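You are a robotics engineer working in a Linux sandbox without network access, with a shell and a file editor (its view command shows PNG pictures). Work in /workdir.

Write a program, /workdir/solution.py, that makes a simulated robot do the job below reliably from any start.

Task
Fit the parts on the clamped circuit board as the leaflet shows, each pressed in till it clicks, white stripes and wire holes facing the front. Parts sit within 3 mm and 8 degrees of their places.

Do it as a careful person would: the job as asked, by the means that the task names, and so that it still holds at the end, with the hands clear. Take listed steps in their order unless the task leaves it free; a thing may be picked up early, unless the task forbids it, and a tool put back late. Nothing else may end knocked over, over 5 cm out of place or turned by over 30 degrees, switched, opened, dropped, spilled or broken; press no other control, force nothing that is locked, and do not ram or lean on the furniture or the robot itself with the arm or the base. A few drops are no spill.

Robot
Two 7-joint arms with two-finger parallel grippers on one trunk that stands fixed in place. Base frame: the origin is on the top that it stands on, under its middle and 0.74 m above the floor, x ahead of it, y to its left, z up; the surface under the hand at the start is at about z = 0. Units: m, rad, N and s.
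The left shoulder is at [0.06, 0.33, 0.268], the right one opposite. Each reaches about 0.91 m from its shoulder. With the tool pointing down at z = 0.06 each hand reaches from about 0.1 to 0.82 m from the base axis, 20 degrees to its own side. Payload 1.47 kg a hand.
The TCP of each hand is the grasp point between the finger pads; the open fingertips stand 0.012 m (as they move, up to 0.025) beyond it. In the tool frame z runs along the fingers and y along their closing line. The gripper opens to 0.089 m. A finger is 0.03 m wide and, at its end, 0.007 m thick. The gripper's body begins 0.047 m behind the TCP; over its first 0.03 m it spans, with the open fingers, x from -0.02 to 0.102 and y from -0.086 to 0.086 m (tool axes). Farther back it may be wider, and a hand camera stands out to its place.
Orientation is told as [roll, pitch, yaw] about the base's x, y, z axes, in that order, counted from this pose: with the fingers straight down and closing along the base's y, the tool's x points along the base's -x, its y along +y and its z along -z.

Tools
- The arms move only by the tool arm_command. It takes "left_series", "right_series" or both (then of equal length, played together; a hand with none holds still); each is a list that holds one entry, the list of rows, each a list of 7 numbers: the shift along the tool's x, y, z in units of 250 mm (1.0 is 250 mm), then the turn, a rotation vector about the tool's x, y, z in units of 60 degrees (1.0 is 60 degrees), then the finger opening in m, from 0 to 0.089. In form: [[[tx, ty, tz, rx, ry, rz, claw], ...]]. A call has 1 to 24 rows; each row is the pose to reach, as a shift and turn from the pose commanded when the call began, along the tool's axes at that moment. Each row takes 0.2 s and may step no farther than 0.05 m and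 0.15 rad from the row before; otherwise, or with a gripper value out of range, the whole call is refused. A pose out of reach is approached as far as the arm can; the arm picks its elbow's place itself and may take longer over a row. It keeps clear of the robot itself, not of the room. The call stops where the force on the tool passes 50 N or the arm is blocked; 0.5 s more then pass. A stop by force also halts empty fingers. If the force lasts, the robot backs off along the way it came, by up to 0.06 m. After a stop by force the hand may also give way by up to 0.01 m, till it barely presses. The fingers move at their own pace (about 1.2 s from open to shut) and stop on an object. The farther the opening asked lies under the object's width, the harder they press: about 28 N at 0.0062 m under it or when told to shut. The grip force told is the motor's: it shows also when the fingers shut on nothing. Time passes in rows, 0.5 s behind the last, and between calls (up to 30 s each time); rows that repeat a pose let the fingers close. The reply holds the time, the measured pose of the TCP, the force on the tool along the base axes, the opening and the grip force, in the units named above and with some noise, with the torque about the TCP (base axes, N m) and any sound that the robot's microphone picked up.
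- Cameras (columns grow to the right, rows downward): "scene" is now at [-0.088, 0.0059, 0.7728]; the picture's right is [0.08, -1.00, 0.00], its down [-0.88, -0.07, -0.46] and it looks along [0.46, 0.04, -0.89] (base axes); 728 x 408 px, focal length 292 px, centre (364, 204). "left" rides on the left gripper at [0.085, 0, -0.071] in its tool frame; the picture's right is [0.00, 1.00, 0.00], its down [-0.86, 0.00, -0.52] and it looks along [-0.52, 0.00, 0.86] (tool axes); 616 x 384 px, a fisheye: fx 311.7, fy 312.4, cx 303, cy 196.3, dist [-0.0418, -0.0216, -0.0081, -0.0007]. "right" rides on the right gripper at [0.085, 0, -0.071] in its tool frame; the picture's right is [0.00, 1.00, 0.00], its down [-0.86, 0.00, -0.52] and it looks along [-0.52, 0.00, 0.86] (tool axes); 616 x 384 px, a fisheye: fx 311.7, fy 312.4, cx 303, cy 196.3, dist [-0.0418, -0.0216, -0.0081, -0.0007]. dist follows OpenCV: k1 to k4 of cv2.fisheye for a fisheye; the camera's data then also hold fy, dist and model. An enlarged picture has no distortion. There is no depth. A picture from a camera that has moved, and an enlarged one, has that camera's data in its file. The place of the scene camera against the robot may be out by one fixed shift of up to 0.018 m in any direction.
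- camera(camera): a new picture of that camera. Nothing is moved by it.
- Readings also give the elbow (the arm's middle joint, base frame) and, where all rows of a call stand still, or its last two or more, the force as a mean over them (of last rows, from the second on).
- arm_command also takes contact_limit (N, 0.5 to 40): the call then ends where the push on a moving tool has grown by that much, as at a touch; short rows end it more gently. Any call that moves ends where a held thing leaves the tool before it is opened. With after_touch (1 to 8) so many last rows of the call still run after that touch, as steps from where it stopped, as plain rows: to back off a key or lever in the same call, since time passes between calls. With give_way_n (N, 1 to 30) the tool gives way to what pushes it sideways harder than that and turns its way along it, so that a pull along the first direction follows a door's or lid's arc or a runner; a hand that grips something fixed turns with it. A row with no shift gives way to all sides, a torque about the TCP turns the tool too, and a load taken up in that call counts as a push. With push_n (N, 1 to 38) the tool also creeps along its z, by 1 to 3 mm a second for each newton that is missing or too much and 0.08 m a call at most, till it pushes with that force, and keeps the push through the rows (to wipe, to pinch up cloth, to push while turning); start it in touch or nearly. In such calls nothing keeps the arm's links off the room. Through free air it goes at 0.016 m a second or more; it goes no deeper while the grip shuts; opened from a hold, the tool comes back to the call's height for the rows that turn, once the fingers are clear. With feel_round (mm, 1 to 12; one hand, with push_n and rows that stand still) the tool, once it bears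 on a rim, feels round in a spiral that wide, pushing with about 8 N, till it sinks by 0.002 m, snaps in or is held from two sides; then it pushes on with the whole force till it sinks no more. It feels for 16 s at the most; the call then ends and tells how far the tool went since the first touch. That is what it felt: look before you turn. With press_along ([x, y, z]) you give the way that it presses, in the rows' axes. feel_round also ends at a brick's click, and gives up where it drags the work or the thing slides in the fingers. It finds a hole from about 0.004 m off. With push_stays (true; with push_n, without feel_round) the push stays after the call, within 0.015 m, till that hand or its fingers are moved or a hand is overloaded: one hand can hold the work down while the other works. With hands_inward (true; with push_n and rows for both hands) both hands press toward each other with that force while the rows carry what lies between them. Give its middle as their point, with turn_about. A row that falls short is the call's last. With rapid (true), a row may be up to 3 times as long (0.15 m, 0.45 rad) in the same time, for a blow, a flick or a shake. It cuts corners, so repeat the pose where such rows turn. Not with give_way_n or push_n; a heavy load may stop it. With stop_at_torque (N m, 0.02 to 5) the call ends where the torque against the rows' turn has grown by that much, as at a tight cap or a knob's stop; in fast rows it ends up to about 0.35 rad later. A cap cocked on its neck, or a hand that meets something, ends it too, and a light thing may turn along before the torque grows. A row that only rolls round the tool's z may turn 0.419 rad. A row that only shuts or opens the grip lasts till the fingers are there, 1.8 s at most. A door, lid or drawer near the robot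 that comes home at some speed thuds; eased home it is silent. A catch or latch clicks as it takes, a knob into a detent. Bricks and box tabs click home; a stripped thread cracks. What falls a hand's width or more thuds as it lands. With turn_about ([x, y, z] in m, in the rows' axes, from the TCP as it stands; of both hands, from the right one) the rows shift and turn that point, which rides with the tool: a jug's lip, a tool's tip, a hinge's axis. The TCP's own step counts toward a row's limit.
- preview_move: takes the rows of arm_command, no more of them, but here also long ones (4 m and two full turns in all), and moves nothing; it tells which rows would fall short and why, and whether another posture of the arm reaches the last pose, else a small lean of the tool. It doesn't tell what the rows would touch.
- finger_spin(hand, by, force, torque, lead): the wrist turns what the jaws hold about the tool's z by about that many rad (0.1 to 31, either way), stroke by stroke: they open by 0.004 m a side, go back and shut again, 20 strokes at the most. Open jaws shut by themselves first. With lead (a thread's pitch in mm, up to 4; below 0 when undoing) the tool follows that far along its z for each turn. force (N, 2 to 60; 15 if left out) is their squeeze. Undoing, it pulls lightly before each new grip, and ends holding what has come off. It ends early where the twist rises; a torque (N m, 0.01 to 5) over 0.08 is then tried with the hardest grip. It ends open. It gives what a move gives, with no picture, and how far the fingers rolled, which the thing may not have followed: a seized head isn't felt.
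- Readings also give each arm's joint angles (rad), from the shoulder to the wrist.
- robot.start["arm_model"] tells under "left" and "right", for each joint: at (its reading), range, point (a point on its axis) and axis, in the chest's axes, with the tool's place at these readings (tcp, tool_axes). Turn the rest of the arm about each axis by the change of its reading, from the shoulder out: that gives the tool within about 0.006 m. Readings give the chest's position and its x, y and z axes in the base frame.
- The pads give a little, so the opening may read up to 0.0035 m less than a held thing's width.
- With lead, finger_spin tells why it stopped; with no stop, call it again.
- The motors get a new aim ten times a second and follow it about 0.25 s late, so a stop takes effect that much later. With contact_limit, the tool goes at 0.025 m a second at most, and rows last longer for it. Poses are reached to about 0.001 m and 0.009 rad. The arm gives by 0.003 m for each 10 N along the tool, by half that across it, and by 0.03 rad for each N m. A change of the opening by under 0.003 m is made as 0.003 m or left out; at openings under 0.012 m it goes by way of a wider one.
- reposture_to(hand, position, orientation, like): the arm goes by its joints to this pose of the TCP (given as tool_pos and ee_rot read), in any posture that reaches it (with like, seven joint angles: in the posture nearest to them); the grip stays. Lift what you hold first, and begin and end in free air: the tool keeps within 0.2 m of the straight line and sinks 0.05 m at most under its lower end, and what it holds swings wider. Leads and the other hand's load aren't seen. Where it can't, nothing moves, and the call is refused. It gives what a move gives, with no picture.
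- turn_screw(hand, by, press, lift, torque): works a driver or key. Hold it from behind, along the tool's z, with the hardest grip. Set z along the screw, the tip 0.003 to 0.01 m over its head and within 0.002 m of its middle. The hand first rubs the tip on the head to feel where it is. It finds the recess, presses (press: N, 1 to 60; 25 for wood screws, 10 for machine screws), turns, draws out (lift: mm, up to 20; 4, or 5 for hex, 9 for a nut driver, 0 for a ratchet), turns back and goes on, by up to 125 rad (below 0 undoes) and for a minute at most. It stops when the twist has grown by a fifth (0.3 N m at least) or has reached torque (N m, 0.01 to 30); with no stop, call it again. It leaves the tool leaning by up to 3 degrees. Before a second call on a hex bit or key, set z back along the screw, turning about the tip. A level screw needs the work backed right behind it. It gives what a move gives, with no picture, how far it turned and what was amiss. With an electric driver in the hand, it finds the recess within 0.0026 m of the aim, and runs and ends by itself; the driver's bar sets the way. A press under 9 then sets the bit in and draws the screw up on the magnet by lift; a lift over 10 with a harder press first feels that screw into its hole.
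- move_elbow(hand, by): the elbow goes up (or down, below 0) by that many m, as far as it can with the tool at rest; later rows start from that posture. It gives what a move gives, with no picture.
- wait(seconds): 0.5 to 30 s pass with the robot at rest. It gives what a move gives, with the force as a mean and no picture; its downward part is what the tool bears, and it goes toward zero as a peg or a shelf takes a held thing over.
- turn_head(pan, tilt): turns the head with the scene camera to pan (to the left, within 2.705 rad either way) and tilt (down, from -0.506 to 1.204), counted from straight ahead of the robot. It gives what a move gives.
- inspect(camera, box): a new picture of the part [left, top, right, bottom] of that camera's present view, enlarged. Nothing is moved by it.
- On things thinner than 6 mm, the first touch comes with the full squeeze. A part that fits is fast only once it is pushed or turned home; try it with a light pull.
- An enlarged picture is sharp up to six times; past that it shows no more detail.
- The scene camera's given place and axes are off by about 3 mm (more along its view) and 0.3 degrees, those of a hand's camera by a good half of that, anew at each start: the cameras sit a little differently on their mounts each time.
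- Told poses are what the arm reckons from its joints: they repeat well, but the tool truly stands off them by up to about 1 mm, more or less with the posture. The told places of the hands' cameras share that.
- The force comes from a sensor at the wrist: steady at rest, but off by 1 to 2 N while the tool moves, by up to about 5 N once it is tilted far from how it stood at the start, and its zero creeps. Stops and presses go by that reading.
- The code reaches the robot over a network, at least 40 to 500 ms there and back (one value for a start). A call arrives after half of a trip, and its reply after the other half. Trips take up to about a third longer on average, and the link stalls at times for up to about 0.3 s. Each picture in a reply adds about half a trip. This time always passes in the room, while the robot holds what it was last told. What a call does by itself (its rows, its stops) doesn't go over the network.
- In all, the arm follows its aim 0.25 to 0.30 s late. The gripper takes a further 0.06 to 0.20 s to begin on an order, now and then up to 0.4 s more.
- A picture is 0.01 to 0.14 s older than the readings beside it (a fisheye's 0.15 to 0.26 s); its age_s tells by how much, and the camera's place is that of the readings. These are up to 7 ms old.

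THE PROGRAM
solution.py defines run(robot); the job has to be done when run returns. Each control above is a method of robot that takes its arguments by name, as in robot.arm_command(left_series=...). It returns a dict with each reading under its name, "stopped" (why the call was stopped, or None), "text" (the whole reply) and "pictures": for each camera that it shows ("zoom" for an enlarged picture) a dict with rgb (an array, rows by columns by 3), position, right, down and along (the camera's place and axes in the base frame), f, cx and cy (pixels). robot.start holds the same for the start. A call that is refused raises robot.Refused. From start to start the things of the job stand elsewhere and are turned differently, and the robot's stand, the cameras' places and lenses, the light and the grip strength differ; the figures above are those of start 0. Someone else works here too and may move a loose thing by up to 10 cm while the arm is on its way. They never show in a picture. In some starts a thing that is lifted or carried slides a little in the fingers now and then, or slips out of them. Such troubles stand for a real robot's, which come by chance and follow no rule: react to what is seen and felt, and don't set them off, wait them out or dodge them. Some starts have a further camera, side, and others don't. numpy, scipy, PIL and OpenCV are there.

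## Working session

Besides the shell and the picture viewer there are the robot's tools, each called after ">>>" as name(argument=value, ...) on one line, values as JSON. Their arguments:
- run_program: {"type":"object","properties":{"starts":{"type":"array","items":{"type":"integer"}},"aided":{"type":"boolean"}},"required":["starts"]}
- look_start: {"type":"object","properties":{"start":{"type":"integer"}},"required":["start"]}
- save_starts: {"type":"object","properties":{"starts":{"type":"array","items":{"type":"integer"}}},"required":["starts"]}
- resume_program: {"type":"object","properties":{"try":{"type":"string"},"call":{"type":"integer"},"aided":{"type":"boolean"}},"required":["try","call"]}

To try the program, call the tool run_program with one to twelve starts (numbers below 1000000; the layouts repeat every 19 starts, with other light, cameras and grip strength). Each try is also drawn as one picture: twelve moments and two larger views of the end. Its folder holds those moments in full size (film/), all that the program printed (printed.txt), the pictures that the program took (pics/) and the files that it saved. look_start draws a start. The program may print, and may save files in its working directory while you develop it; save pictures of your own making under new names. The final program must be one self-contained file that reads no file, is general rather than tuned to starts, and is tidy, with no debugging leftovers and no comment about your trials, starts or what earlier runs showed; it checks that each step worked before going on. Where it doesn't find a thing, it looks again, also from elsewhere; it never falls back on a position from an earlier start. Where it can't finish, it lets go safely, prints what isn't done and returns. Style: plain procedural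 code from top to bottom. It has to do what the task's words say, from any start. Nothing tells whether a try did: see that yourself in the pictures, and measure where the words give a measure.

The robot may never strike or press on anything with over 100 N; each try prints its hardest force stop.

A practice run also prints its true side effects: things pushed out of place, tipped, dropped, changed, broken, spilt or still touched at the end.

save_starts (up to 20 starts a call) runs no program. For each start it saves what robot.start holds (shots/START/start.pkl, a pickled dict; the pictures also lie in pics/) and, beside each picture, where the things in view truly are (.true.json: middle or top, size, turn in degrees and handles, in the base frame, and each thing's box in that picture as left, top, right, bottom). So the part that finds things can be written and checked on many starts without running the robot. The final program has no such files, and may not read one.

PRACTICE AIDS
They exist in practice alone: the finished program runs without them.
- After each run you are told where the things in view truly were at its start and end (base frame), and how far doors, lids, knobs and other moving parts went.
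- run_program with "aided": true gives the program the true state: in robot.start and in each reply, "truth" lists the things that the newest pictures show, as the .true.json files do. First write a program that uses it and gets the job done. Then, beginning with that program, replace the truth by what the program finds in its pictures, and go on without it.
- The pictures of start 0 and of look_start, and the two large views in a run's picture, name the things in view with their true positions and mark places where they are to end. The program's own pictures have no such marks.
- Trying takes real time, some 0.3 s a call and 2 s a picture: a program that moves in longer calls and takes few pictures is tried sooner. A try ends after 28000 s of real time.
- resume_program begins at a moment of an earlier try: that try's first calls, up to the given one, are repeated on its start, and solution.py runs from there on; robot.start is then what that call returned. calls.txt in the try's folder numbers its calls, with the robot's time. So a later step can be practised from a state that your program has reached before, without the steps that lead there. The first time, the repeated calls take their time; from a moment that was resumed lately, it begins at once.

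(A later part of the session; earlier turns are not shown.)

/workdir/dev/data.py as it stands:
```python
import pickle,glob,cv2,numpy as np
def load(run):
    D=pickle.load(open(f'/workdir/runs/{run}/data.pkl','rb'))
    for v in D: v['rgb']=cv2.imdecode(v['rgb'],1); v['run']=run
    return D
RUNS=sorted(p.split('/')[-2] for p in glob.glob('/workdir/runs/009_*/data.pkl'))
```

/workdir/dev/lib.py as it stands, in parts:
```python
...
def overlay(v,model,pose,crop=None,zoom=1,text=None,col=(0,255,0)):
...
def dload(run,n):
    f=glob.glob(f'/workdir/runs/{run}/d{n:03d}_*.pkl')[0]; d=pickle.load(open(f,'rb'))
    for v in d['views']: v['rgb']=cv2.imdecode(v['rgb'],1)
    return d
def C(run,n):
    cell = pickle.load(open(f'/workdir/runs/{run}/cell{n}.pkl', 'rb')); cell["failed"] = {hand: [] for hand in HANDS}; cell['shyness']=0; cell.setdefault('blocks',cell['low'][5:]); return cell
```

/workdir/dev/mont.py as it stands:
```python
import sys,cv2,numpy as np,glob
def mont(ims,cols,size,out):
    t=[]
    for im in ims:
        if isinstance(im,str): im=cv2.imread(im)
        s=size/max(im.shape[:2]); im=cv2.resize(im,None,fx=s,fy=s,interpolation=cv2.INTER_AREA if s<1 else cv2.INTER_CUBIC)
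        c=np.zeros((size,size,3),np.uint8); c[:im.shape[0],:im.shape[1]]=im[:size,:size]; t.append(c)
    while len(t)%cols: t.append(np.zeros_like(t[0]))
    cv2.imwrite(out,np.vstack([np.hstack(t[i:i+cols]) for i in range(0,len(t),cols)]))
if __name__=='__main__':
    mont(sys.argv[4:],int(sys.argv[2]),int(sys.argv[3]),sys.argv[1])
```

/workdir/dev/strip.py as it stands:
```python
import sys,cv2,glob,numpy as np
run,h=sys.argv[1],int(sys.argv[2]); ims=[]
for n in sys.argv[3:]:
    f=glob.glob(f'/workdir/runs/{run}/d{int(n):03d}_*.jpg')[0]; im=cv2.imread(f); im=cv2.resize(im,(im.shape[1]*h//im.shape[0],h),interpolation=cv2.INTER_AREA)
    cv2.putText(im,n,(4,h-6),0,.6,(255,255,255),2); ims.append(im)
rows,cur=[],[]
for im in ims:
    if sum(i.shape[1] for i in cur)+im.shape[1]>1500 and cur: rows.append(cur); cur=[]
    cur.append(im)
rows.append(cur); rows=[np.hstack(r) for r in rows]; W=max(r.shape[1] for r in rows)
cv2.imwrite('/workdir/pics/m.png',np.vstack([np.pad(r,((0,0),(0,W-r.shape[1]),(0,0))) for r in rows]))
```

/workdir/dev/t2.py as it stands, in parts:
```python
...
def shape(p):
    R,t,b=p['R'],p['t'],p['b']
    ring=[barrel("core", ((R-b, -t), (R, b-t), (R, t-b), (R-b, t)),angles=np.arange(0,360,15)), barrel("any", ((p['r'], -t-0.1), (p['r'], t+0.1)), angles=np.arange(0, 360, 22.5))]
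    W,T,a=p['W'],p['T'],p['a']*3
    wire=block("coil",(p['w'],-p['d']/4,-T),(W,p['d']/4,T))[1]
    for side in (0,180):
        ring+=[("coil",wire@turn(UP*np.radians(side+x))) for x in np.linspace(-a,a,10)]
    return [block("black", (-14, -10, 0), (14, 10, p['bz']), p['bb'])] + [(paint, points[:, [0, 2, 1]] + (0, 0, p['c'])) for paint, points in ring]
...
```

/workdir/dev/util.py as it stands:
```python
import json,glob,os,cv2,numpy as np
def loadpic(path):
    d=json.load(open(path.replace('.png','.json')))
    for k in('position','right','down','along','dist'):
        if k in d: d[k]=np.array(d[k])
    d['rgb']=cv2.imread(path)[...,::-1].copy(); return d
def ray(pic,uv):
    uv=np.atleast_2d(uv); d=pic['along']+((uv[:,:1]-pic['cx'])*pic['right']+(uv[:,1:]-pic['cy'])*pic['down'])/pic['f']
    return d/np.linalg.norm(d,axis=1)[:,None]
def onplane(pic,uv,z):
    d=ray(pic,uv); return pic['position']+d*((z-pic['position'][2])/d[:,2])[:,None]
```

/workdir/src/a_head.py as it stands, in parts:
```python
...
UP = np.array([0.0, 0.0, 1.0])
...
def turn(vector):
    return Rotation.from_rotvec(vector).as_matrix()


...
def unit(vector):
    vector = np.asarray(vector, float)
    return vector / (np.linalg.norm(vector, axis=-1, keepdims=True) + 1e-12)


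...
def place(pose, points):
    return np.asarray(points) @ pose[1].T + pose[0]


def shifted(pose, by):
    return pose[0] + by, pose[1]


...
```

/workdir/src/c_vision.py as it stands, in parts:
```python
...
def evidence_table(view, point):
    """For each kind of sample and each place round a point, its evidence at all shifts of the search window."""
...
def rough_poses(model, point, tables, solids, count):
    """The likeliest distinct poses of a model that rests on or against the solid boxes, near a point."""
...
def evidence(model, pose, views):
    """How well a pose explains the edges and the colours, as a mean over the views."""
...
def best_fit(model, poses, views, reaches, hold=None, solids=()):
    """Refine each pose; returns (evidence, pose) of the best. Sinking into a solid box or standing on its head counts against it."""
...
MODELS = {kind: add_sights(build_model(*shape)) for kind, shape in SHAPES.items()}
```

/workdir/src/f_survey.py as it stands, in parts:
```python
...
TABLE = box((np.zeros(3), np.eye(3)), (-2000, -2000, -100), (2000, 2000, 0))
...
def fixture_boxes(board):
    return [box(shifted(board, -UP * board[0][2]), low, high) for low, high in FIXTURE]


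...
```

```bash
cd /workdir; python dev/strip.py 048_start3 370 9 10 11 12; cat src/c_vision.py
```

```text
# ---------------------------------------------------------------- fitting shapes to pictures

def project(view, points):
    local = (np.asarray(points) - view["at"]) @ view["axes"]
    return view["centre"] + view["f"] * local[..., :2] / local[..., 2:]


def in_picture(view, pixels, margin=3):
    return ((pixels > margin) & (pixels < np.array(view["rgb"].shape[1::-1]) - margin)).all(-1)


def on_plane(view, pixels, height):
    """Where the rays through pixels meet a level plane."""
    slopes = (np.asarray(pixels, float) - view["centre"]) / view["f"]
    rays = np.concatenate([slopes, np.ones_like(slopes[..., :1])], -1) @ view["axes"].T
    return view["at"] + rays * (height - view["at"][2]) / np.minimum(rays[..., 2:], -1e-3)


def sample(image, pixels):
    """Interpolated values of an image at a two-dimensional array of pixel places."""
    return cv2.remap(image, pixels.astype(np.float32), None, cv2.INTER_LINEAR, borderMode=cv2.BORDER_REPLICATE)


def shades(view, blur):
    """The picture on a logarithmic scale, blurred by so many pixels."""
    key = "shades", round(blur, 1)
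    if key not in view:
        view[key] = cv2.GaussianBlur(np.log(view["rgb"].astype(np.float32) + 20), (0, 0), key[1])
    return view[key]


def find_edges(view, pose, edges, reach):
    """For edge samples: their places, the planes they move across, the offsets (m) to the
    picture's edges within a reach, and the strengths (0 to 1) of those."""
    points, along = place(pose, edges[0]), edges[1] @ pose[1].T
    across = unit(np.cross(along, points - view["at"]))
    pixels = project(view, points)
    normal = project(view, points + across * MM) - pixels
    per_mm = np.linalg.norm(normal, axis=1)
    normal /= per_mm[:, None]
    blur = max(0.8, round(reach / MM * np.median(per_mm) / 5))
    count = int(np.ceil(1.5 * reach / MM * np.median(per_mm) / blur)) + 2
    steps = np.arange(-count, count + 1) * blur
    line = pixels[:, None] + steps[:, None] * normal[:, None]
    aside = 1.5 * blur * normal[:, None, ::-1] * (1, -1)
    image = shades(view, blur)
    one, other = sample(image, line + aside), sample(image, line - aside)
    rise = np.linalg.norm((one + other)[:, 2:] - (one + other)[:, :-2], axis=2) / 2
    skew = np.linalg.norm(one - other, axis=2)[:, 1:-1] / 1.5
    clean = np.maximum(rise - 1.5 * skew, 0)
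    strength = clean ** 2 / (clean ** 2 + (0.09 + 0.25 * rise) ** 2)
    before, peak, after = rise[:, :-2], rise[:, 1:-1], rise[:, 2:]
    offset = steps[2:-2] + blur * 0.5 * (after - before) / np.maximum(2 * peak - before - after, 1e-6)
    offset = offset / per_mm[:, None] * MM
    merit = strength[:, 1:-1] * ((peak > before) & (peak >= after)) * np.exp(-(offset / reach) ** 2)
    best = np.arange(len(points)), merit.argmax(1)
    return points, across, np.where(merit[best] > 0, offset[best], 0), merit[best] * in_picture(view, pixels)


def refine(model, pose, views, reaches, hold=None):
    """Move a pose till the model's edges lie on those in the views.

    hold is a 6 x 6 stiffness (shift, then turn about the model's middle) that ties it to where it began.
    """
    start = pose
    for reach in reaches:
        sights = [visible_edges(model, place(invert(pose), view["at"])) for view in views]
        for _ in range(3):
            middle = place(pose, model["middle"])
            normal, pull = np.diag([0.02] * 3 + [2e-5] * 3), np.zeros(6)
            for view, edges in zip(views, sights):
                points, across, offset, strength = find_edges(view, pose, edges, reach * MM)
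                rows = np.hstack([across, np.cross(points - middle, across)])
                weighted = rows.T * strength * edges[2]
                normal, pull = normal + weighted @ rows, pull + weighted @ offset
            if hold is not None:
                back = np.concatenate([place(start, model["middle"]) - middle, turn_between(pose[1], start[1])])
                normal, pull = normal + hold, pull + hold @ back
            step = np.linalg.solve(normal, pull)
            pose = middle + step[:3] + turn(step[3:]) @ (pose[0] - middle), turn(step[3:]) @ pose[1]
    return pose


# ---------------------------------------------------------------- colours

def tones(rgb):
    """Blueness, greenness and brightness of each pixel, on a logarithmic scale."""
    red, green, blue = np.moveaxis(np.log(rgb.astype(np.float32) + 12), -1, 0)
    return np.stack([blue - red, green - (red + blue) / 2, (red + green + blue) / 3], -1)


def mat_tone(rgb, known=None):
    """The tone of the blue mat in a picture: the cluster nearest to a known tone, else the bluest one."""
    values = tones(cv2.resize(rgb, None, fx=0.125, fy=0.125, interpolation=cv2.INTER_AREA)).reshape(-1, 3)
    if known is None:
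        values = values[values[:, 1] < 0.25]
        known = np.median(values[values[:, 0] > np.percentile(values[:, 0], 75)], 0)
    for _ in range(2):
        near = np.hypot(values[:, 0] - known[0], 1.5 * (values[:, 1] - known[1])) < 0.12
        if near.mean() > 0.1:
            known = np.median(values[near], 0)
    return known


def ramp(values, zero, one):
    return np.clip((values - zero) / (one - zero), 0, 1)


def colours(view):
    """How much (0 to 1) each pixel looks like each colour, judged against the mat's tone."""
    blue, green, light = np.moveaxis(tones(view["rgb"]) - view["mat"].astype(np.float32), -1, 0)
    warm, lemon = ramp(blue, -0.75, -0.95), ramp(green + 0.21 + 0.22 * blue, -0.04, 0.04)
    plain = (1 - warm) * ramp(blue, -0.12, -0.3) * ramp(green, -0.16, -0.1) * ramp(green, 0.14, 0.06)
    return {"orange": warm * (1 - lemon), "yellow": warm * lemon, "plain": plain, "light": light,
            "blue": ramp(blue, 0.05, 0.25) * ramp(green, -0.03, -0.09),
            "green": (1 - warm) * ramp(green, 0.08, 0.2),
            "red": warm * ramp(green, -0.3, -0.6), "brown": warm * ramp(green, -0.15, -0.05),
            "pink": ramp(green, -0.1, -0.15) * ramp(blue, -0.4, -0.5) * ramp(blue, -1.0, -0.88),
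            "rosy": ramp(green, -0.07, -0.13) * ramp(blue, -0.1, -0.25) * ramp(blue, -1.5, -1.2),
            "mat": ramp(np.abs(blue), 0.25, 0.12) * ramp(np.abs(green), 0.1, 0.05)}


def paint_evidence(view):
    """For each of the PAINTS, the evidence per mm2 that each pixel gives for it."""
    seen = colours(view)
    plain, light = seen["plain"], seen["light"]
    dark = ramp(light, -0.4, -0.8)
    ink = ramp(cv2.dilate(light, np.ones((7, 7), np.uint8)) - light, 0.1, 0.4)
    match = {"orange": seen["orange"], "yellow": seen["yellow"], "blue": seen["blue"],
             "coil": np.maximum(seen["orange"] + 0.5 * seen["green"], 0.7 * dark),
             "core": np.maximum(seen["green"] + 0.5 * seen["orange"], 0.7 * dark),
             "black": np.maximum(0.9 * plain * ramp(light, 0.35, -0.1), 0.75 * dark),
             "grey": 0.9 * plain * ramp(light, 0.9, 0.5) * (1 - 0.3 * dark),
             "white": 0.95 * plain * (0.5 + 0.5 * ramp(light, -0.5, 0.5)),
             "metal": np.maximum(0.85 * plain * ramp(light, -0.5, 0.1), 0.3)}
    layers = {paint: 0.11 * (value - 0.65) for paint, value in match.items()}
    layers.update(pin=0.5 * (plain * ramp(light, -0.6, 0) - 0.4), hole=0.15 * (2 * plain * ramp(light, 0, -0.5) - 1),
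                  ink=ink - 0.25, blank=-0.8 * ink, any=0 * ink)
    return np.array([layers[paint] for paint in PAINTS])


# ---------------------------------------------------------------- searching for a part's pose

PITCH, SPAN, WINDOW, SLANTS = 1.25, 22, 11, 8


def spread_axes(count, rolls):
    """Directions spread evenly over the sphere, and the rotations that look along them."""
    height, around = np.linspace(-1, 1, 2 * count + 1)[1::2], np.arange(count) * np.pi * (3 - 5 ** 0.5)
    directions = np.stack([np.sqrt(1 - height ** 2) * np.cos(around), np.sqrt(1 - height ** 2) * np.sin(around), height], 1)
    return directions, np.array([turn(UP * roll) @ axes_from(UP, direction).T for direction in directions
                                 for roll in np.arange(rolls) * 2 * np.pi / rolls])


DIRECTIONS, ATTITUDES = spread_axes(200, 28)


def add_sights(model):
    """Store for each of the DIRECTIONS a fixed number of the samples that are seen from there."""
    sights = []
    for direction in DIRECTIONS:
        eye = model["middle"] + 0.19 * direction
        sight = []
        for samples, count in ((visible_edges(model, eye), 80), (visible_faces(model, eye), 40)):
            total = np.cumsum(samples[2])
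            chosen = np.searchsorted(total, (np.arange(count) + 0.5) / count * total[-1])
            sight += [samples[0][chosen] - model["middle"], samples[1][chosen], total[-1] / count]
        sights.append(sight)
    model["sights"] = [np.array(column) for column in zip(*sights)]
    return model


def crop(view, point, pitch, half):
    """The view that a camera in the same place would have, aimed at a point, at so many mm a pixel."""
    axes = axes_from(view["axes"][:, 0], point - view["at"])
    focal = np.linalg.norm(point - view["at"]) / MM / pitch
    x, y = np.meshgrid(np.arange(-half, half + 1), np.arange(-half, half + 1))
    pixels = project(view, view["at"] + np.stack([x, y, focal + 0 * x], -1) @ axes.T)
    source = cv2.GaussianBlur(view["rgb"], (0, 0), max(0.3, 0.4 * view["f"] / focal))
    return {"rgb": sample(source, pixels), "inside": in_picture(view, pixels), "at": view["at"], "axes": axes,
            "f": focal, "centre": np.array([half, half]), "mat": view["mat"]}


def evidence_table(view, point):
    """For each kind of sample and each place round a point, its evidence at all shifts of the search window."""
    half = SPAN + WINDOW
    fine, coarse = crop(view, point, PITCH / 3, 3 * half + 1), crop(view, point, PITCH, half)
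    slope_y, slope_x = np.gradient(shades(fine, 0.8), axis=(0, 1))
    layers = []
    for angle in np.arange(SLANTS) * np.pi / SLANTS:
        rise = 2 * np.linalg.norm(np.cos(angle) * slope_y - np.sin(angle) * slope_x, axis=2)
        skew = 2 * np.linalg.norm(np.cos(angle) * slope_x + np.sin(angle) * slope_y, axis=2)
        clean = np.maximum(rise - 1.5 * skew, 0)
        strength = cv2.GaussianBlur((clean ** 2 / (clean ** 2 + (0.09 + 0.25 * rise) ** 2)).astype(np.float32), (0, 0), 0.7)
        layers.append(cv2.GaussianBlur(cv2.dilate(strength, np.ones((3, 3), np.uint8)), (0, 0), 1.2)[1::3, 1::3])
    layers = np.array(layers)
    paints = [cv2.blur(layer, (3, 3))[1::3, 1::3] for layer in paint_evidence(fine)]
    layers = np.concatenate([layers - 0.7 * layers.mean(0) - 0.12, paints]) * coarse["inside"]
    windows = np.lib.stride_tricks.sliding_window_view(layers.astype(np.float32), (2 * WINDOW + 1,) * 2, (1, 2))
    return coarse, windows.reshape(-1, (2 * WINDOW + 1) ** 2)


def shift_scores(model, attitudes, point, view, table):
    """The evidence for each attitude of a model at each shift of the search window."""
    nearest = ((unit(view["at"] - point) @ attitudes) @ DIRECTIONS.T).argmax(1)
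    spots, along, length, patches, paints, area = (column[nearest] for column in model["sights"])
    pixels = project(view, point + np.concatenate([spots, patches], 1) @ attitudes.transpose(0, 2, 1))
    along = along @ attitudes.transpose(0, 2, 1) @ view["axes"]
    slants = np.round(np.arctan2(along[..., 1], along[..., 0]) / np.pi * SLANTS).astype(int) % SLANTS
    x, y = np.moveaxis(np.clip(np.round(pixels - WINDOW).astype(int), 0, 2 * SPAN), -1, 0)
    rows = (np.hstack([slants, SLANTS + paints]) * (2 * SPAN + 1) + y) * (2 * SPAN + 1) + x
    weights = np.hstack([length[:, None] + 0 * slants, area[:, None] + 0 * paints]).astype(np.float32)
    firsts = np.arange(len(rows) + 1) * rows.shape[1]
    return csr_matrix((weights.ravel(), rows.ravel(), firsts), (len(rows), len(table))) @ table


def rough_poses(model, point, tables, solids, count):
    """The likeliest distinct poses of a model that rests on or against the solid boxes, near a point."""
    maps = [np.vstack([shift_scores(model, some, point, *table) for some in np.split(ATTITUDES, 8)]) for table in tables]
    likely = np.argsort(-sum(scores.max(1) for scores in maps))[:500]
    attitudes, steps = ATTITUDES[likely], np.arange(-WINDOW, WINDOW + 1) * PITCH
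    spots = point + np.array(list(itertools.product(steps, steps, np.arange(-7, 21, 1.5)))) * MM
    spots = spots[box_distance(spots, solids) > 0.002]
    if len(spots) < 500:
        return []
    shifts = [np.round(project(view, spots) - SPAN).astype(int) for view, _ in tables]
    seen = np.all([((shift >= 0) & (shift <= 2 * WINDOW)).all(1) for shift in shifts], 0)
    scores = sum(scores[likely][:, shift[seen] @ (1, 2 * WINDOW + 1)] for scores, shift in zip(maps, shifts))
    spots = spots[seen]
    lowest = ((model["corners"] - model["middle"]) @ attitudes[:, 2].T).min(0)
    gap = np.add(lowest[:, None] / MM, spots[:, 2] / MM, dtype=np.float32)
    floor = float(point[2] / MM - 12)
    scores -= 0.4 * np.maximum(gap - floor, 0) + np.float32(1e3) * ((gap < -4) | (gap > floor + 30))
    where, best = scores.argmax(1), scores.max(1)
    poses = []
    for _ in range(count):
        k = best.argmax()
        poses.append((spots[where[k]] - attitudes[k] @ model["middle"], attitudes[k]))
        best[(attitudes * attitudes[k]).sum((1, 2)) > 1 + 2 * np.cos(0.45)] -= 1e3
    return poses


def evidence(model, pose, views):
    """How well a pose explains the edges and the colours, as a mean over the views."""
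    total = 0.0
    for view in views:
        eye = place(invert(pose), view["at"])
        edges = visible_edges(model, eye)
        points, _, _, strength = find_edges(view, pose, edges, 0.45 * MM)
        weight = edges[2] * in_picture(view, project(view, points))
        points, paints, areas = visible_faces(model, eye)
        if "paints" not in view:
            view["paints"] = crop(view, place(pose, model["middle"]), 0.4, 150)
            view["paints"]["layers"] = paint_evidence(view["paints"]) * view["paints"]["inside"]
        x, y = np.clip(np.round(project(view["paints"], place(pose, points))).astype(int), 0, 300).T
        total += (strength - 0.25) @ weight + view["paints"]["layers"][paints, y, x] @ areas
    return total / len(views)


def look_alikes(model, pose):
    """The poses in which a part has nearly the same outline."""
    middle = UP * model["top"] / 2
    if model["round"]:
        turns = [turn([flip, 0, 0]) @ turn(UP * roll) for flip in (0, np.pi) for roll in np.arange(10) * np.pi / 5]
    else:
        turns = [turn([0, tip, 0]) @ turn(UP * roll) for tip in np.arange(4) * np.pi / 2 for roll in (0, np.pi)]
    return [compose(pose, (middle - rotation @ middle, rotation)) for rotation in turns]


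def best_fit(model, poses, views, reaches, hold=None, solids=()):
    """Refine each pose; returns (evidence, pose) of the best. Sinking into a solid box or standing on its head counts against it."""
    fits = []
    for pose in poses:
        pose = refine(model, pose, views, reaches, hold)
        depths = -box_distance(place(pose, np.vstack([model["middle"], model["corners"]])), solids) / MM
        doubt = 6 * max(0, depths.max() - 3.5) + 200 * (depths[0] > 0) + 6 * (pose[1][2, 2] < -0.9)
        fits.append((evidence(model, pose, views) - doubt, pose))
    return max(fits, key=lambda fit: fit[0], default=(-np.inf, None))


def locate(kinds, views, point, solids):
    """The likeliest of some kinds of part near a point, as (evidence, pose, kind).

    A fit that is nearly as good when slid lengthwise rests on the edges of some longer thing, and doesn't count.
    """
    for view in views:
        view.pop("paints", None)
    tables = [evidence_table(view, point) for view in views]
    fits = {kind: best_fit(MODELS[kind], rough_poses(MODELS[kind], point, tables, solids, 10), views, (2, 1.2, 0.6), None, solids)
            for kind in kinds}
    debug("fits", {k: round(max(v[0], -99)) for k, v in fits.items()})
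    kind = max(fits, key=lambda name: fits[name][0])
    if fits[kind][0] > 0:
        score, pose = best_fit(MODELS[kind], look_alikes(MODELS[kind], fits[kind][1]), views, (1.2, 0.6, 0.4), None, solids)
        lengthwise = 0.003 * unit(pose[1][:, 2] * (1, 1, 0))
        if all(evidence(MODELS[kind], shifted(pose, side * lengthwise), views) < 0.7 * score for side in (1, -1)):
            return score, pose, kind
    return -np.inf, None, None


MODELS = {kind: add_sights(build_model(*shape)) for kind, shape in SHAPES.items()}
```

View /workdir/pics/m.png

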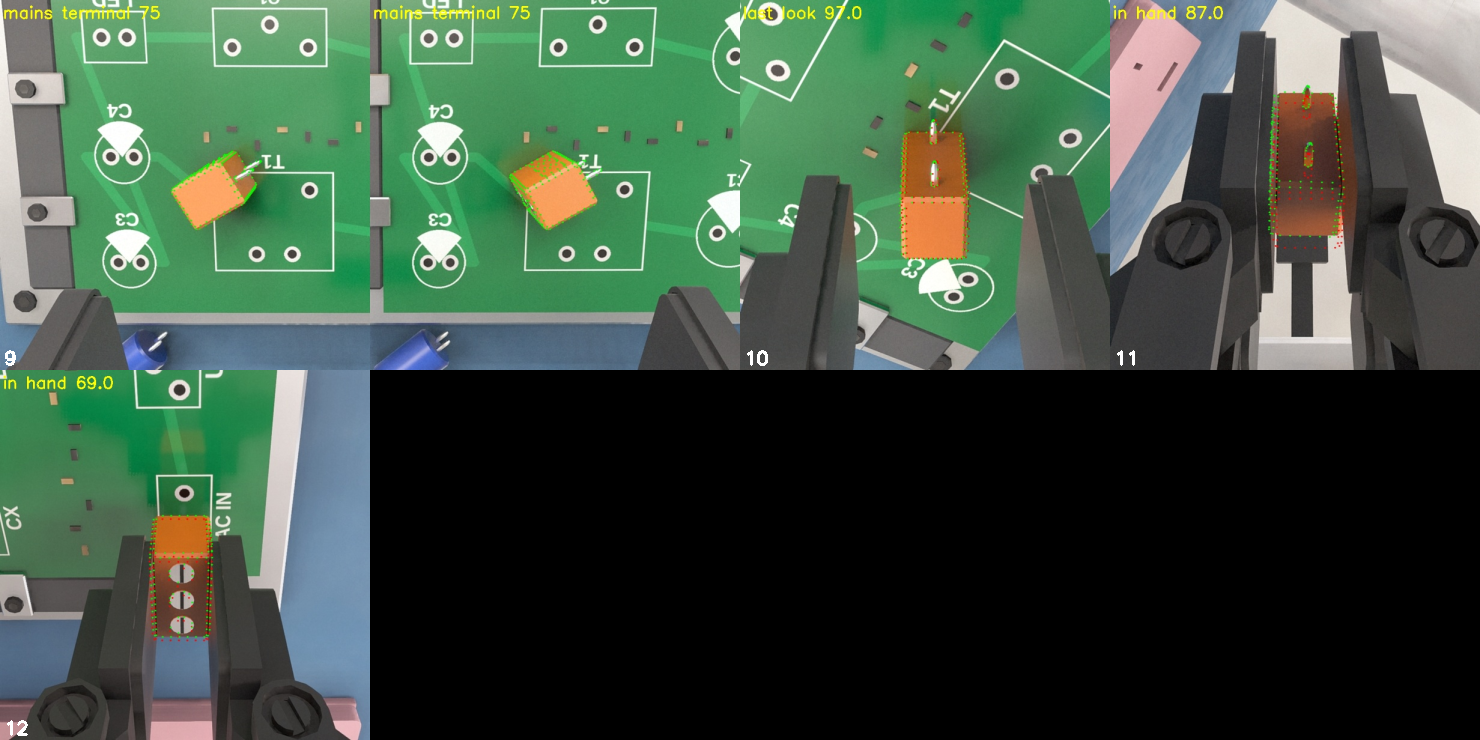

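```bash
cd /workdir; awk '$1>=190 && $1<=260' runs/048_start4/log.txt | grep -E 'examine|last look|close in|LOST|plan' | sed 's/np.float64//g' | cut -c1-220; awk '$1>=290' runs/048_start5/log.txt | grep -E 'examine|LOST|map' | cut -c1-140 | head -32
```

```text
191 LOST left output terminal [0.334 0.051 0.121]
224 examine d015 output terminal [0.296 0.04  0.012] -> output terminal 72 [0.295 0.041 0.009] tilt 90
224 plan output terminal {'merit': (2.567167070262188), 'tips': array([0.28 , 0.04 , 0.002]), 'width': (0.014300000000000005), 'opening': (0.028300000000000006), 'role': 'foot', 'hand': 'right'}
228 last look d016 right 75.0 [0.1 0.3 0. ] [ 0. -0.  0.]
230 close in stopped in row 7 (right hand): the force on the tool changed by as much as was asked; the commanded pose now lies on the row's line, as far along as the tool got [  0.2  -0.2 -10.5]
238 examine d017 output terminal [0.295 0.041 0.009] -> output terminal 71 [0.295 0.041 0.01 ] tilt 90
238 plan output terminal {'merit': (2.079171540956588), 'tips': array([0.279, 0.04 , 0.005]), 'width': (0.014300000000000005), 'opening': (0.028300000000000006), 'role': 'foot', 'hand': 'right'}
242 last look d018 right 73.0 [-0.3 -0.2 -0. ] [ 0. -0. -0.]
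244 close in stopped in row 7 (right hand): the force on the tool changed by as much as was asked; the commanded pose now lies on the row's line, as far along as the tool got [ -0.2   0.3 -10.4]
252 examine d019 output terminal [0.295 0.041 0.01 ] -> output terminal 68 [0.295 0.041 0.009] tilt 90
252 plan output terminal {'merit': (3.2438446750559655), 'tips': array([0.286, 0.04 , 0.002]), 'width': (0.014300000000000005), 'opening': (0.028300000000000006), 'role': 'anyhow', 'hand': 'right'}
256 last look d020 right 69.0 [-0.2  0.9  0. ] [ 0. -0.  0.]
258 close in stopped in row 7 (right hand): the force on the tool changed by as much as was asked; the commanded pose now lies on the row's line, as far along as the tool got [  0.1  -0.3 -10. ]
292 LOST right output terminal [0.25  0.003 0.122]
319 map d023 
325 examine d024 output terminal [0.284 0.009 0.036] -> bulk capacitor 41 [ 0.278 -0.021  0.041] tilt 94
333 examine d025 output terminal [0.351 0.12  0.021] -> None -99
341 examine d026 output terminal [ 0.241 -0.311  0.012] -> dimming module 98 [ 0.24  -0.31   0.008] tilt 91
348 examine d027 output terminal [0.407 0.315 0.012] -> bulk capacitor 90 [0.406 0.314 0.01 ] tilt 90
356 examine d028 output terminal [0.133 0.102 0.012] -> bulk capacitor 103 [0.135 0.102 0.011] tilt 90
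364 examine d029 output terminal [0.413 0.446 0.012] -> transistor cooler 125 [0.413 0.445 0.007] tilt 90
373 examine d030 output terminal [ 0.393 -0.247  0.012] -> output capacitor 76 [ 0.393 -0.248  0.008] tilt 90
380 examine d031 output terminal [0.281 0.236 0.018] -> dimming module 9 [0.225 0.238 0.01 ] tilt 131
386 examine d032 output terminal [ 0.281 -0.038  0.018] -> film capacitor 17 [ 0.323 -0.053  0.018] tilt 53
410 map d033 
410 examine NOVIEW output terminal [0.654 0.373 0.012] -> None -99
410 examine NOVIEW output terminal [ 0.629 -0.044  0.012] -> None -99
416 examine d034 output terminal [ 0.322 -0.065  0.012] -> transformer 187 [ 0.318 -0.062  0.019] tilt 20
424 examine d035 output terminal [0.365 0.23  0.012] -> ring choke 71 [0.361 0.232 0.012] tilt 106
430 examine d036 output terminal [0.412 0.088 0.012] -> output capacitor 68 [0.41  0.088 0.007] tilt 91
440 examine d037 output terminal [ 0.052 -0.22   0.012] -> film capacitor 102 [ 0.053 -0.22   0.006] tilt 91
448 examine d038 output terminal [0.281 0.183 0.036] -> bulk capacitor 28 [0.277 0.219 0.04 ] tilt 93
454 examine d039 output terminal [0.281 0.099 0.036] -> output terminal 12 [0.246 0.061 0.042] tilt 6
460 examine d040 output terminal [0.281 0.015 0.036] -> bulk capacitor 29 [ 0.277 -0.021  0.04 ] tilt 94
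485 map d041 
491 examine d042 output terminal [0.284 0.009 0.036] -> bulk capacitor 34 [ 0.278 -0.021  0.041] tilt 94
497 examine d043 output terminal [ 0.241 -0.311  0.012] -> dimming module 102 [ 0.24  -0.31   0.007] tilt 89
504 examine d044 output terminal [0.351 0.12  0.021] -> None -99
510 examine d045 output terminal [0.407 0.315 0.012] -> bulk capacitor 86 [0.407 0.314 0.011] tilt 91
517 examine d046 output terminal [0.413 0.445 0.012] -> transistor cooler 113 [0.413 0.445 0.007] tilt 88
525 examine d047 output terminal [0.133 0.101 0.012] -> bulk capacitor 105 [0.136 0.102 0.011] tilt 90
531 examine d048 output terminal [ 0.323 -0.065  0.012] -> transformer 183 [ 0.318 -0.062  0.019] tilt 20
539 examine d049 output terminal [0.281 0.236 0.018] -> None -99
545 examine d050 output terminal [ 0.281 -0.038  0.018] -> film capacitor 15 [ 0.324 -0.054  0.017] tilt 65
```

```bash
cd /workdir; python dev/strip.py 048_start4 370 15 16 20; cp pics/m.png pics/m1.png; python dev/strip.py 048_start5 370 24 40; python -c "
import cv2,numpy as np
a,b=cv2.imread('pics/m1.png'),cv2.imread('pics/m.png'); W=max(a.shape[1],b.shape[1])
cv2.imwrite('pics/m.png',np.vstack([np.pad(r,((0,0),(0,W-r.shape[1]),(0,0))) for r in (a,b)]))"; grep -E '^(22[6-9]|23[01]) ' runs/048_start4/trace.txt | cut -c1-200
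```

```text
226 w259 t369.0 reposture_to | r p[280.3, 39.5, 71.4] F[-0.2, 0.2, 0.5] w27.9 g0.0 
227 w259 t370.2 wait seconds=0.5 | l p[100.3, 660.7, 218.2] F[0.3, 0.0, -0.1] w88.8 g0.0 | r p[280.6, 39.6, 71.7] F[-0.2, 0.2, 0.4] w27.9 g0.1 
228 w260 tNone inspect camera=right 
229 w261 t371.3 arm_command r1x[-0.1, 0.5, 10.1, -0.3, -0.2, 0.0, 28.3] | r p[281.0, 40.1, 61.5] F[-0.3, 0.3, 0.4] w27.9 g0.3 
230 w262 t373.3 arm_command r7x[0.6, -0.2, 34.9, 0.2, 0.3, -0.1, 28.3] contact_limit=5 | r p[280.3, 39.7, 37.1] F[-0.3, -1.0, 2.0] w27.9 g0.0 STOP stopped in row 7 (right hand): the force on the tool 
231 w263 t374.5 arm_command r2x[-0.3, 0.3, -24.5, 0.2, 0.1, 0.1, 28.3] | r p[279.8, 39.9, 61.2] F[-0.4, 0.2, 0.3] w27.9 g0.0 
```

View /workdir/pics/m.png

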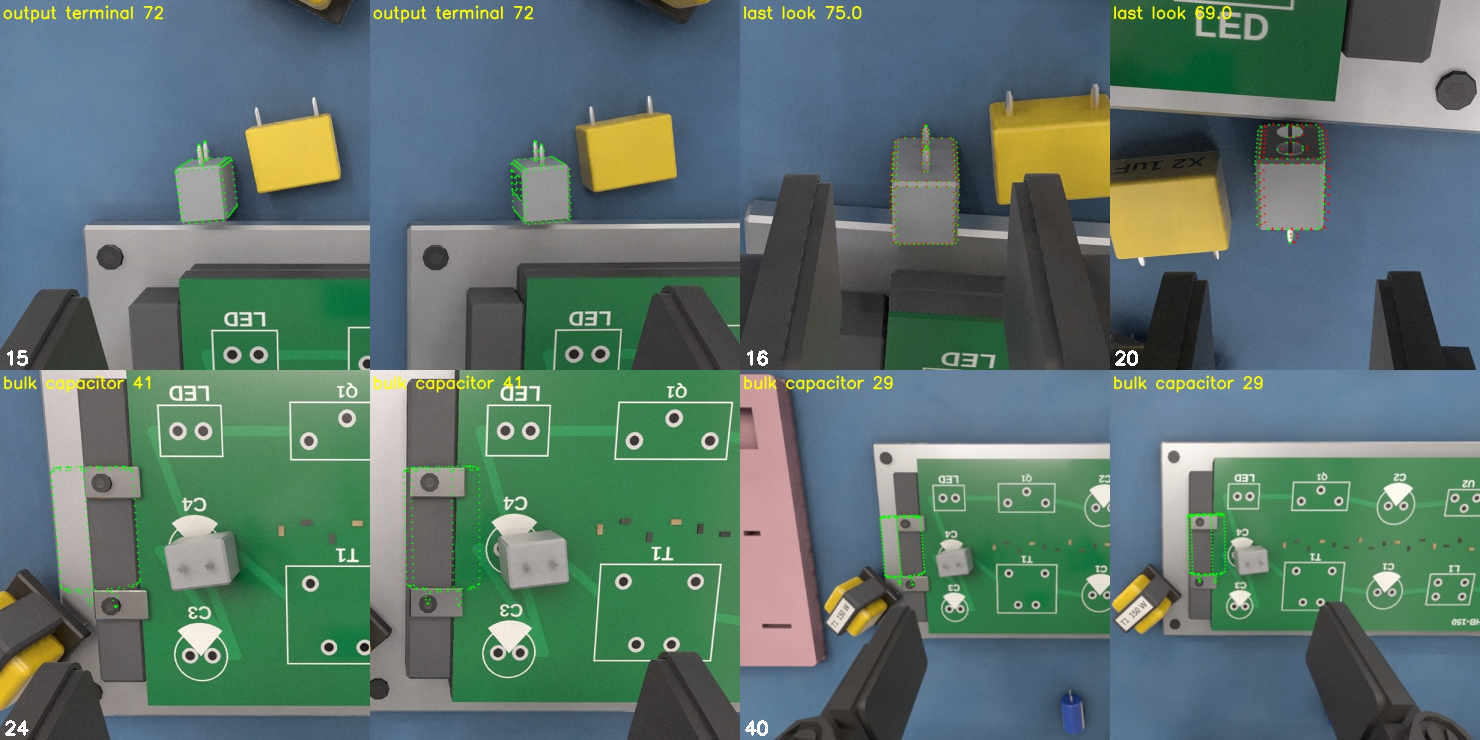

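```bash
cd /workdir; grep -E '^(325|460|491) fits' runs/048_start5/log.txt | cut -c1-230; grep -A12 -E '^21[0-9] map' runs/048_start4/log.txt | cut -c1-80 | grep -E '0\.2[789]'; cd dev; export OMP_NUM_THREADS=1 OPENBLAS_NUM_THREADS=1; cat > t6.py <<'E'
from lib import *
import lib
cell=C('048_start5',1)
solids=[TABLE]+fixture_boxes(cell['board'])
m=MODELS['output terminal']; ims=[]
for n in (24,40,42):
    d=dload('048_start5',n); views=d['views']
    poses=[(np.array([0.286,0.008,0.041]),turn(UP*y)@turn([np.pi,0,0])) for y in np.arange(12)*np.pi/6]
    s,p=best_fit(m,poses,views,(2,1.2,0.6,0.4),None,solids); print(n,s,place(p,m['middle']),p[1][2,2],evidence(m,p,views),[evidence(m,shifted(p,sd*0.003*unit(p[1][:,2]*(1,1,0))),views) for sd in (1,-1)])
    pt=np.array([0.284,0.009,0.036]); tables=[evidence_table(v,pt) for v in views]
    print([ (round(f[0]),place(f[1],m['middle']).round(3).tolist(),round(f[1][1][2,2],1)) for f in [best_fit(m,[q],views,(2,1.2,0.6),None,solids) for q in rough_poses(m,pt,tables,solids,10)]])
    ims+=[cv2.resize(overlay(v,m,p,crop=25,zoom=2),(360,360)) for v in views]
cv2.imwrite('/workdir/pics/m.png',np.hstack(ims[:4]))
E
python t6.py
```

```text
325 fits {'output terminal': 33, 'dimming module': 7, 'transistor cooler': -20, 'bulk capacitor': -24}
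325 fits {'output terminal': 27, 'dimming module': 2, 'transistor cooler': -46, 'bulk capacitor': -27}
325 fits {'output terminal': -1, 'dimming module': 1, 'transistor cooler': -22, 'bulk capacitor': -28}
325 fits {'output terminal': 14, 'dimming module': 6, 'transistor cooler': 16, 'bulk capacitor': -31}
325 fits {'output terminal': 19, 'dimming module': 9, 'film capacitor': -20, 'transistor cooler': -18, 'transformer': -60, 'bulk capacitor': 40}
460 fits {'output terminal': -6, 'dimming module': -13, 'transistor cooler': -11, 'bulk capacitor': -5}
460 fits {'output terminal': 6, 'dimming module': 7, 'transistor cooler': -7, 'bulk capacitor': -40}
460 fits {'output terminal': 0, 'dimming module': -12, 'transistor cooler': -22, 'bulk capacitor': -40}
460 fits {'output terminal': -9, 'dimming module': -19, 'transistor cooler': -5, 'bulk capacitor': -44}
460 fits {'output terminal': -7, 'dimming module': -15, 'transistor cooler': -41, 'bulk capacitor': -27}
460 fits {'output terminal': -6, 'dimming module': -8, 'transistor cooler': -11, 'bulk capacitor': 1}
460 fits {'output terminal': 10, 'dimming module': -1, 'transistor cooler': -39, 'bulk capacitor': -36}
460 fits {'output terminal': 24, 'dimming module': 6, 'transistor cooler': -28, 'bulk capacitor': -30}
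460 fits {'output terminal': -21, 'dimming module': -23, 'transistor cooler': 3, 'bulk capacitor': -30}
460 fits {'output terminal': -11, 'dimming module': -26, 'transistor cooler': -39, 'bulk capacitor': -38}
460 fits {'output terminal': 13, 'dimming module': 16, 'transistor cooler': 9, 'bulk capacitor': 13}
460 fits {'output terminal': 15, 'dimming module': 8, 'transistor cooler': -26, 'bulk capacitor': 20}
460 fits {'output terminal': 17, 'dimming module': -3, 'transistor cooler': -15, 'bulk capacitor': 26}
460 fits {'output terminal': 11, 'dimming module': -10, 'film capacitor': -28, 'transistor cooler': -15, 'transformer': -54, 'bulk capacitor': 3}
460 fits {'output terminal': -6, 'dimming module': -8, 'film capacitor': -30, 'transistor cooler': 4, 'transformer': -85, 'bulk capacitor': -13}
491 fits {'output terminal': 31, 'dimming module': 10, 'transistor cooler': -9, 'bulk capacitor': -27}
491 fits {'output terminal': 22, 'dimming module': 1, 'transistor cooler': -44, 'bulk capacitor': -27}
491 fits {'output terminal': -4, 'dimming module': 0, 'transistor cooler': -24, 'bulk capacitor': -29}
491 fits {'output terminal': 11, 'dimming module': 5, 'transistor cooler': 21, 'bulk capacitor': -30}
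491 fits {'output terminal': 16, 'dimming module': 8, 'film capacitor': -18, 'transistor cooler': -9, 'transformer': -80, 'bulk capacitor': 34}
    [0.287 0.064] 0.91 [29.73  0.    0.73  0.    0.01] 
    [0.296 0.04 ] 0.66 [13.42  0.    0.    0.    0.24]
224 examine d015 output terminal [0.296 0.04  0.012] -> output terminal 72 [0.29
24 38.259110350388845 [0.286 0.008 0.036] -0.9999973917356286 44.259110350388845 [np.float64(-5.748318154590251), np.float64(-8.476323949096592)]
[(33, [0.286, 0.008, 0.036], np.float64(-1.0)), (18, [0.287, 0.01, 0.034], np.float64(0.2)), (19, [0.287, 0.006, 0.035], np.float64(0.1)), (10, [0.287, 0.009, 0.034], np.float64(-0.8)), (10, [0.288, 0.008, 0.03], np.float64(1.0)), (9, [0.287, 0.005, 0.034], np.float64(0.9)), (14, [0.283, 0.008, 0.033], np.float64(0.2)), (8, [0.287, 0.008, 0.036], np.float64(0.5)), (10, [0.282, 0.007, 0.038], np.float64(0.2)), (20, [0.286, 0.008, 0.03], np.float64(1.0))]
40 24.62193705966698 [0.286 0.008 0.035] -0.9997932386973915 30.62193705966698 [np.float64(-22.47553368515502), np.float64(-21.86447531697699)]
[(24, [0.286, 0.008, 0.035], np.float64(-1.0)), (14, [0.287, 0.009, 0.033], np.float64(0.3)), (16, [0.287, 0.006, 0.033], np.float64(0.1)), (-10, [0.288, 0.01, 0.029], np.float64(0.6)), (-4, [0.287, 0.009, 0.033], np.float64(-0.8)), (13, [0.283, 0.008, 0.033], np.float64(0.2)), (8, [0.282, 0.007, 0.036], np.float64(0.2)), (-4, [0.288, 0.009, 0.029], np.float64(1.0)), (4, [0.288, 0.006, 0.032], np.float64(0.9)), (9, [0.285, 0.008, 0.043], np.float64(-0.5))]
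42 31.102687495525842 [0.286 0.008 0.036] -0.9999786433486263 37.10268749552584 [np.float64(-24.967291929724695), np.float64(-19.372519922023592)]
[(31, [0.286, 0.008, 0.036], np.float64(-1.0)), (14, [0.287, 0.01, 0.034], np.float64(0.3)), (13, [0.287, 0.006, 0.035], np.float64(0.1)), (14, [0.286, 0.007, 0.04], np.float64(-0.9)), (3, [0.287, 0.008, 0.03], np.float64(1.0)), (9, [0.283, 0.008, 0.033], np.float64(0.2)), (9, [0.287, 0.005, 0.034], np.float64(0.9)), (25, [0.286, 0.008, 0.036], np.float64(-1.0)), (9, [0.282, 0.007, 0.038], np.float64(0.2)), (5, [0.286, 0.007, 0.038], np.float64(0.7))]
```

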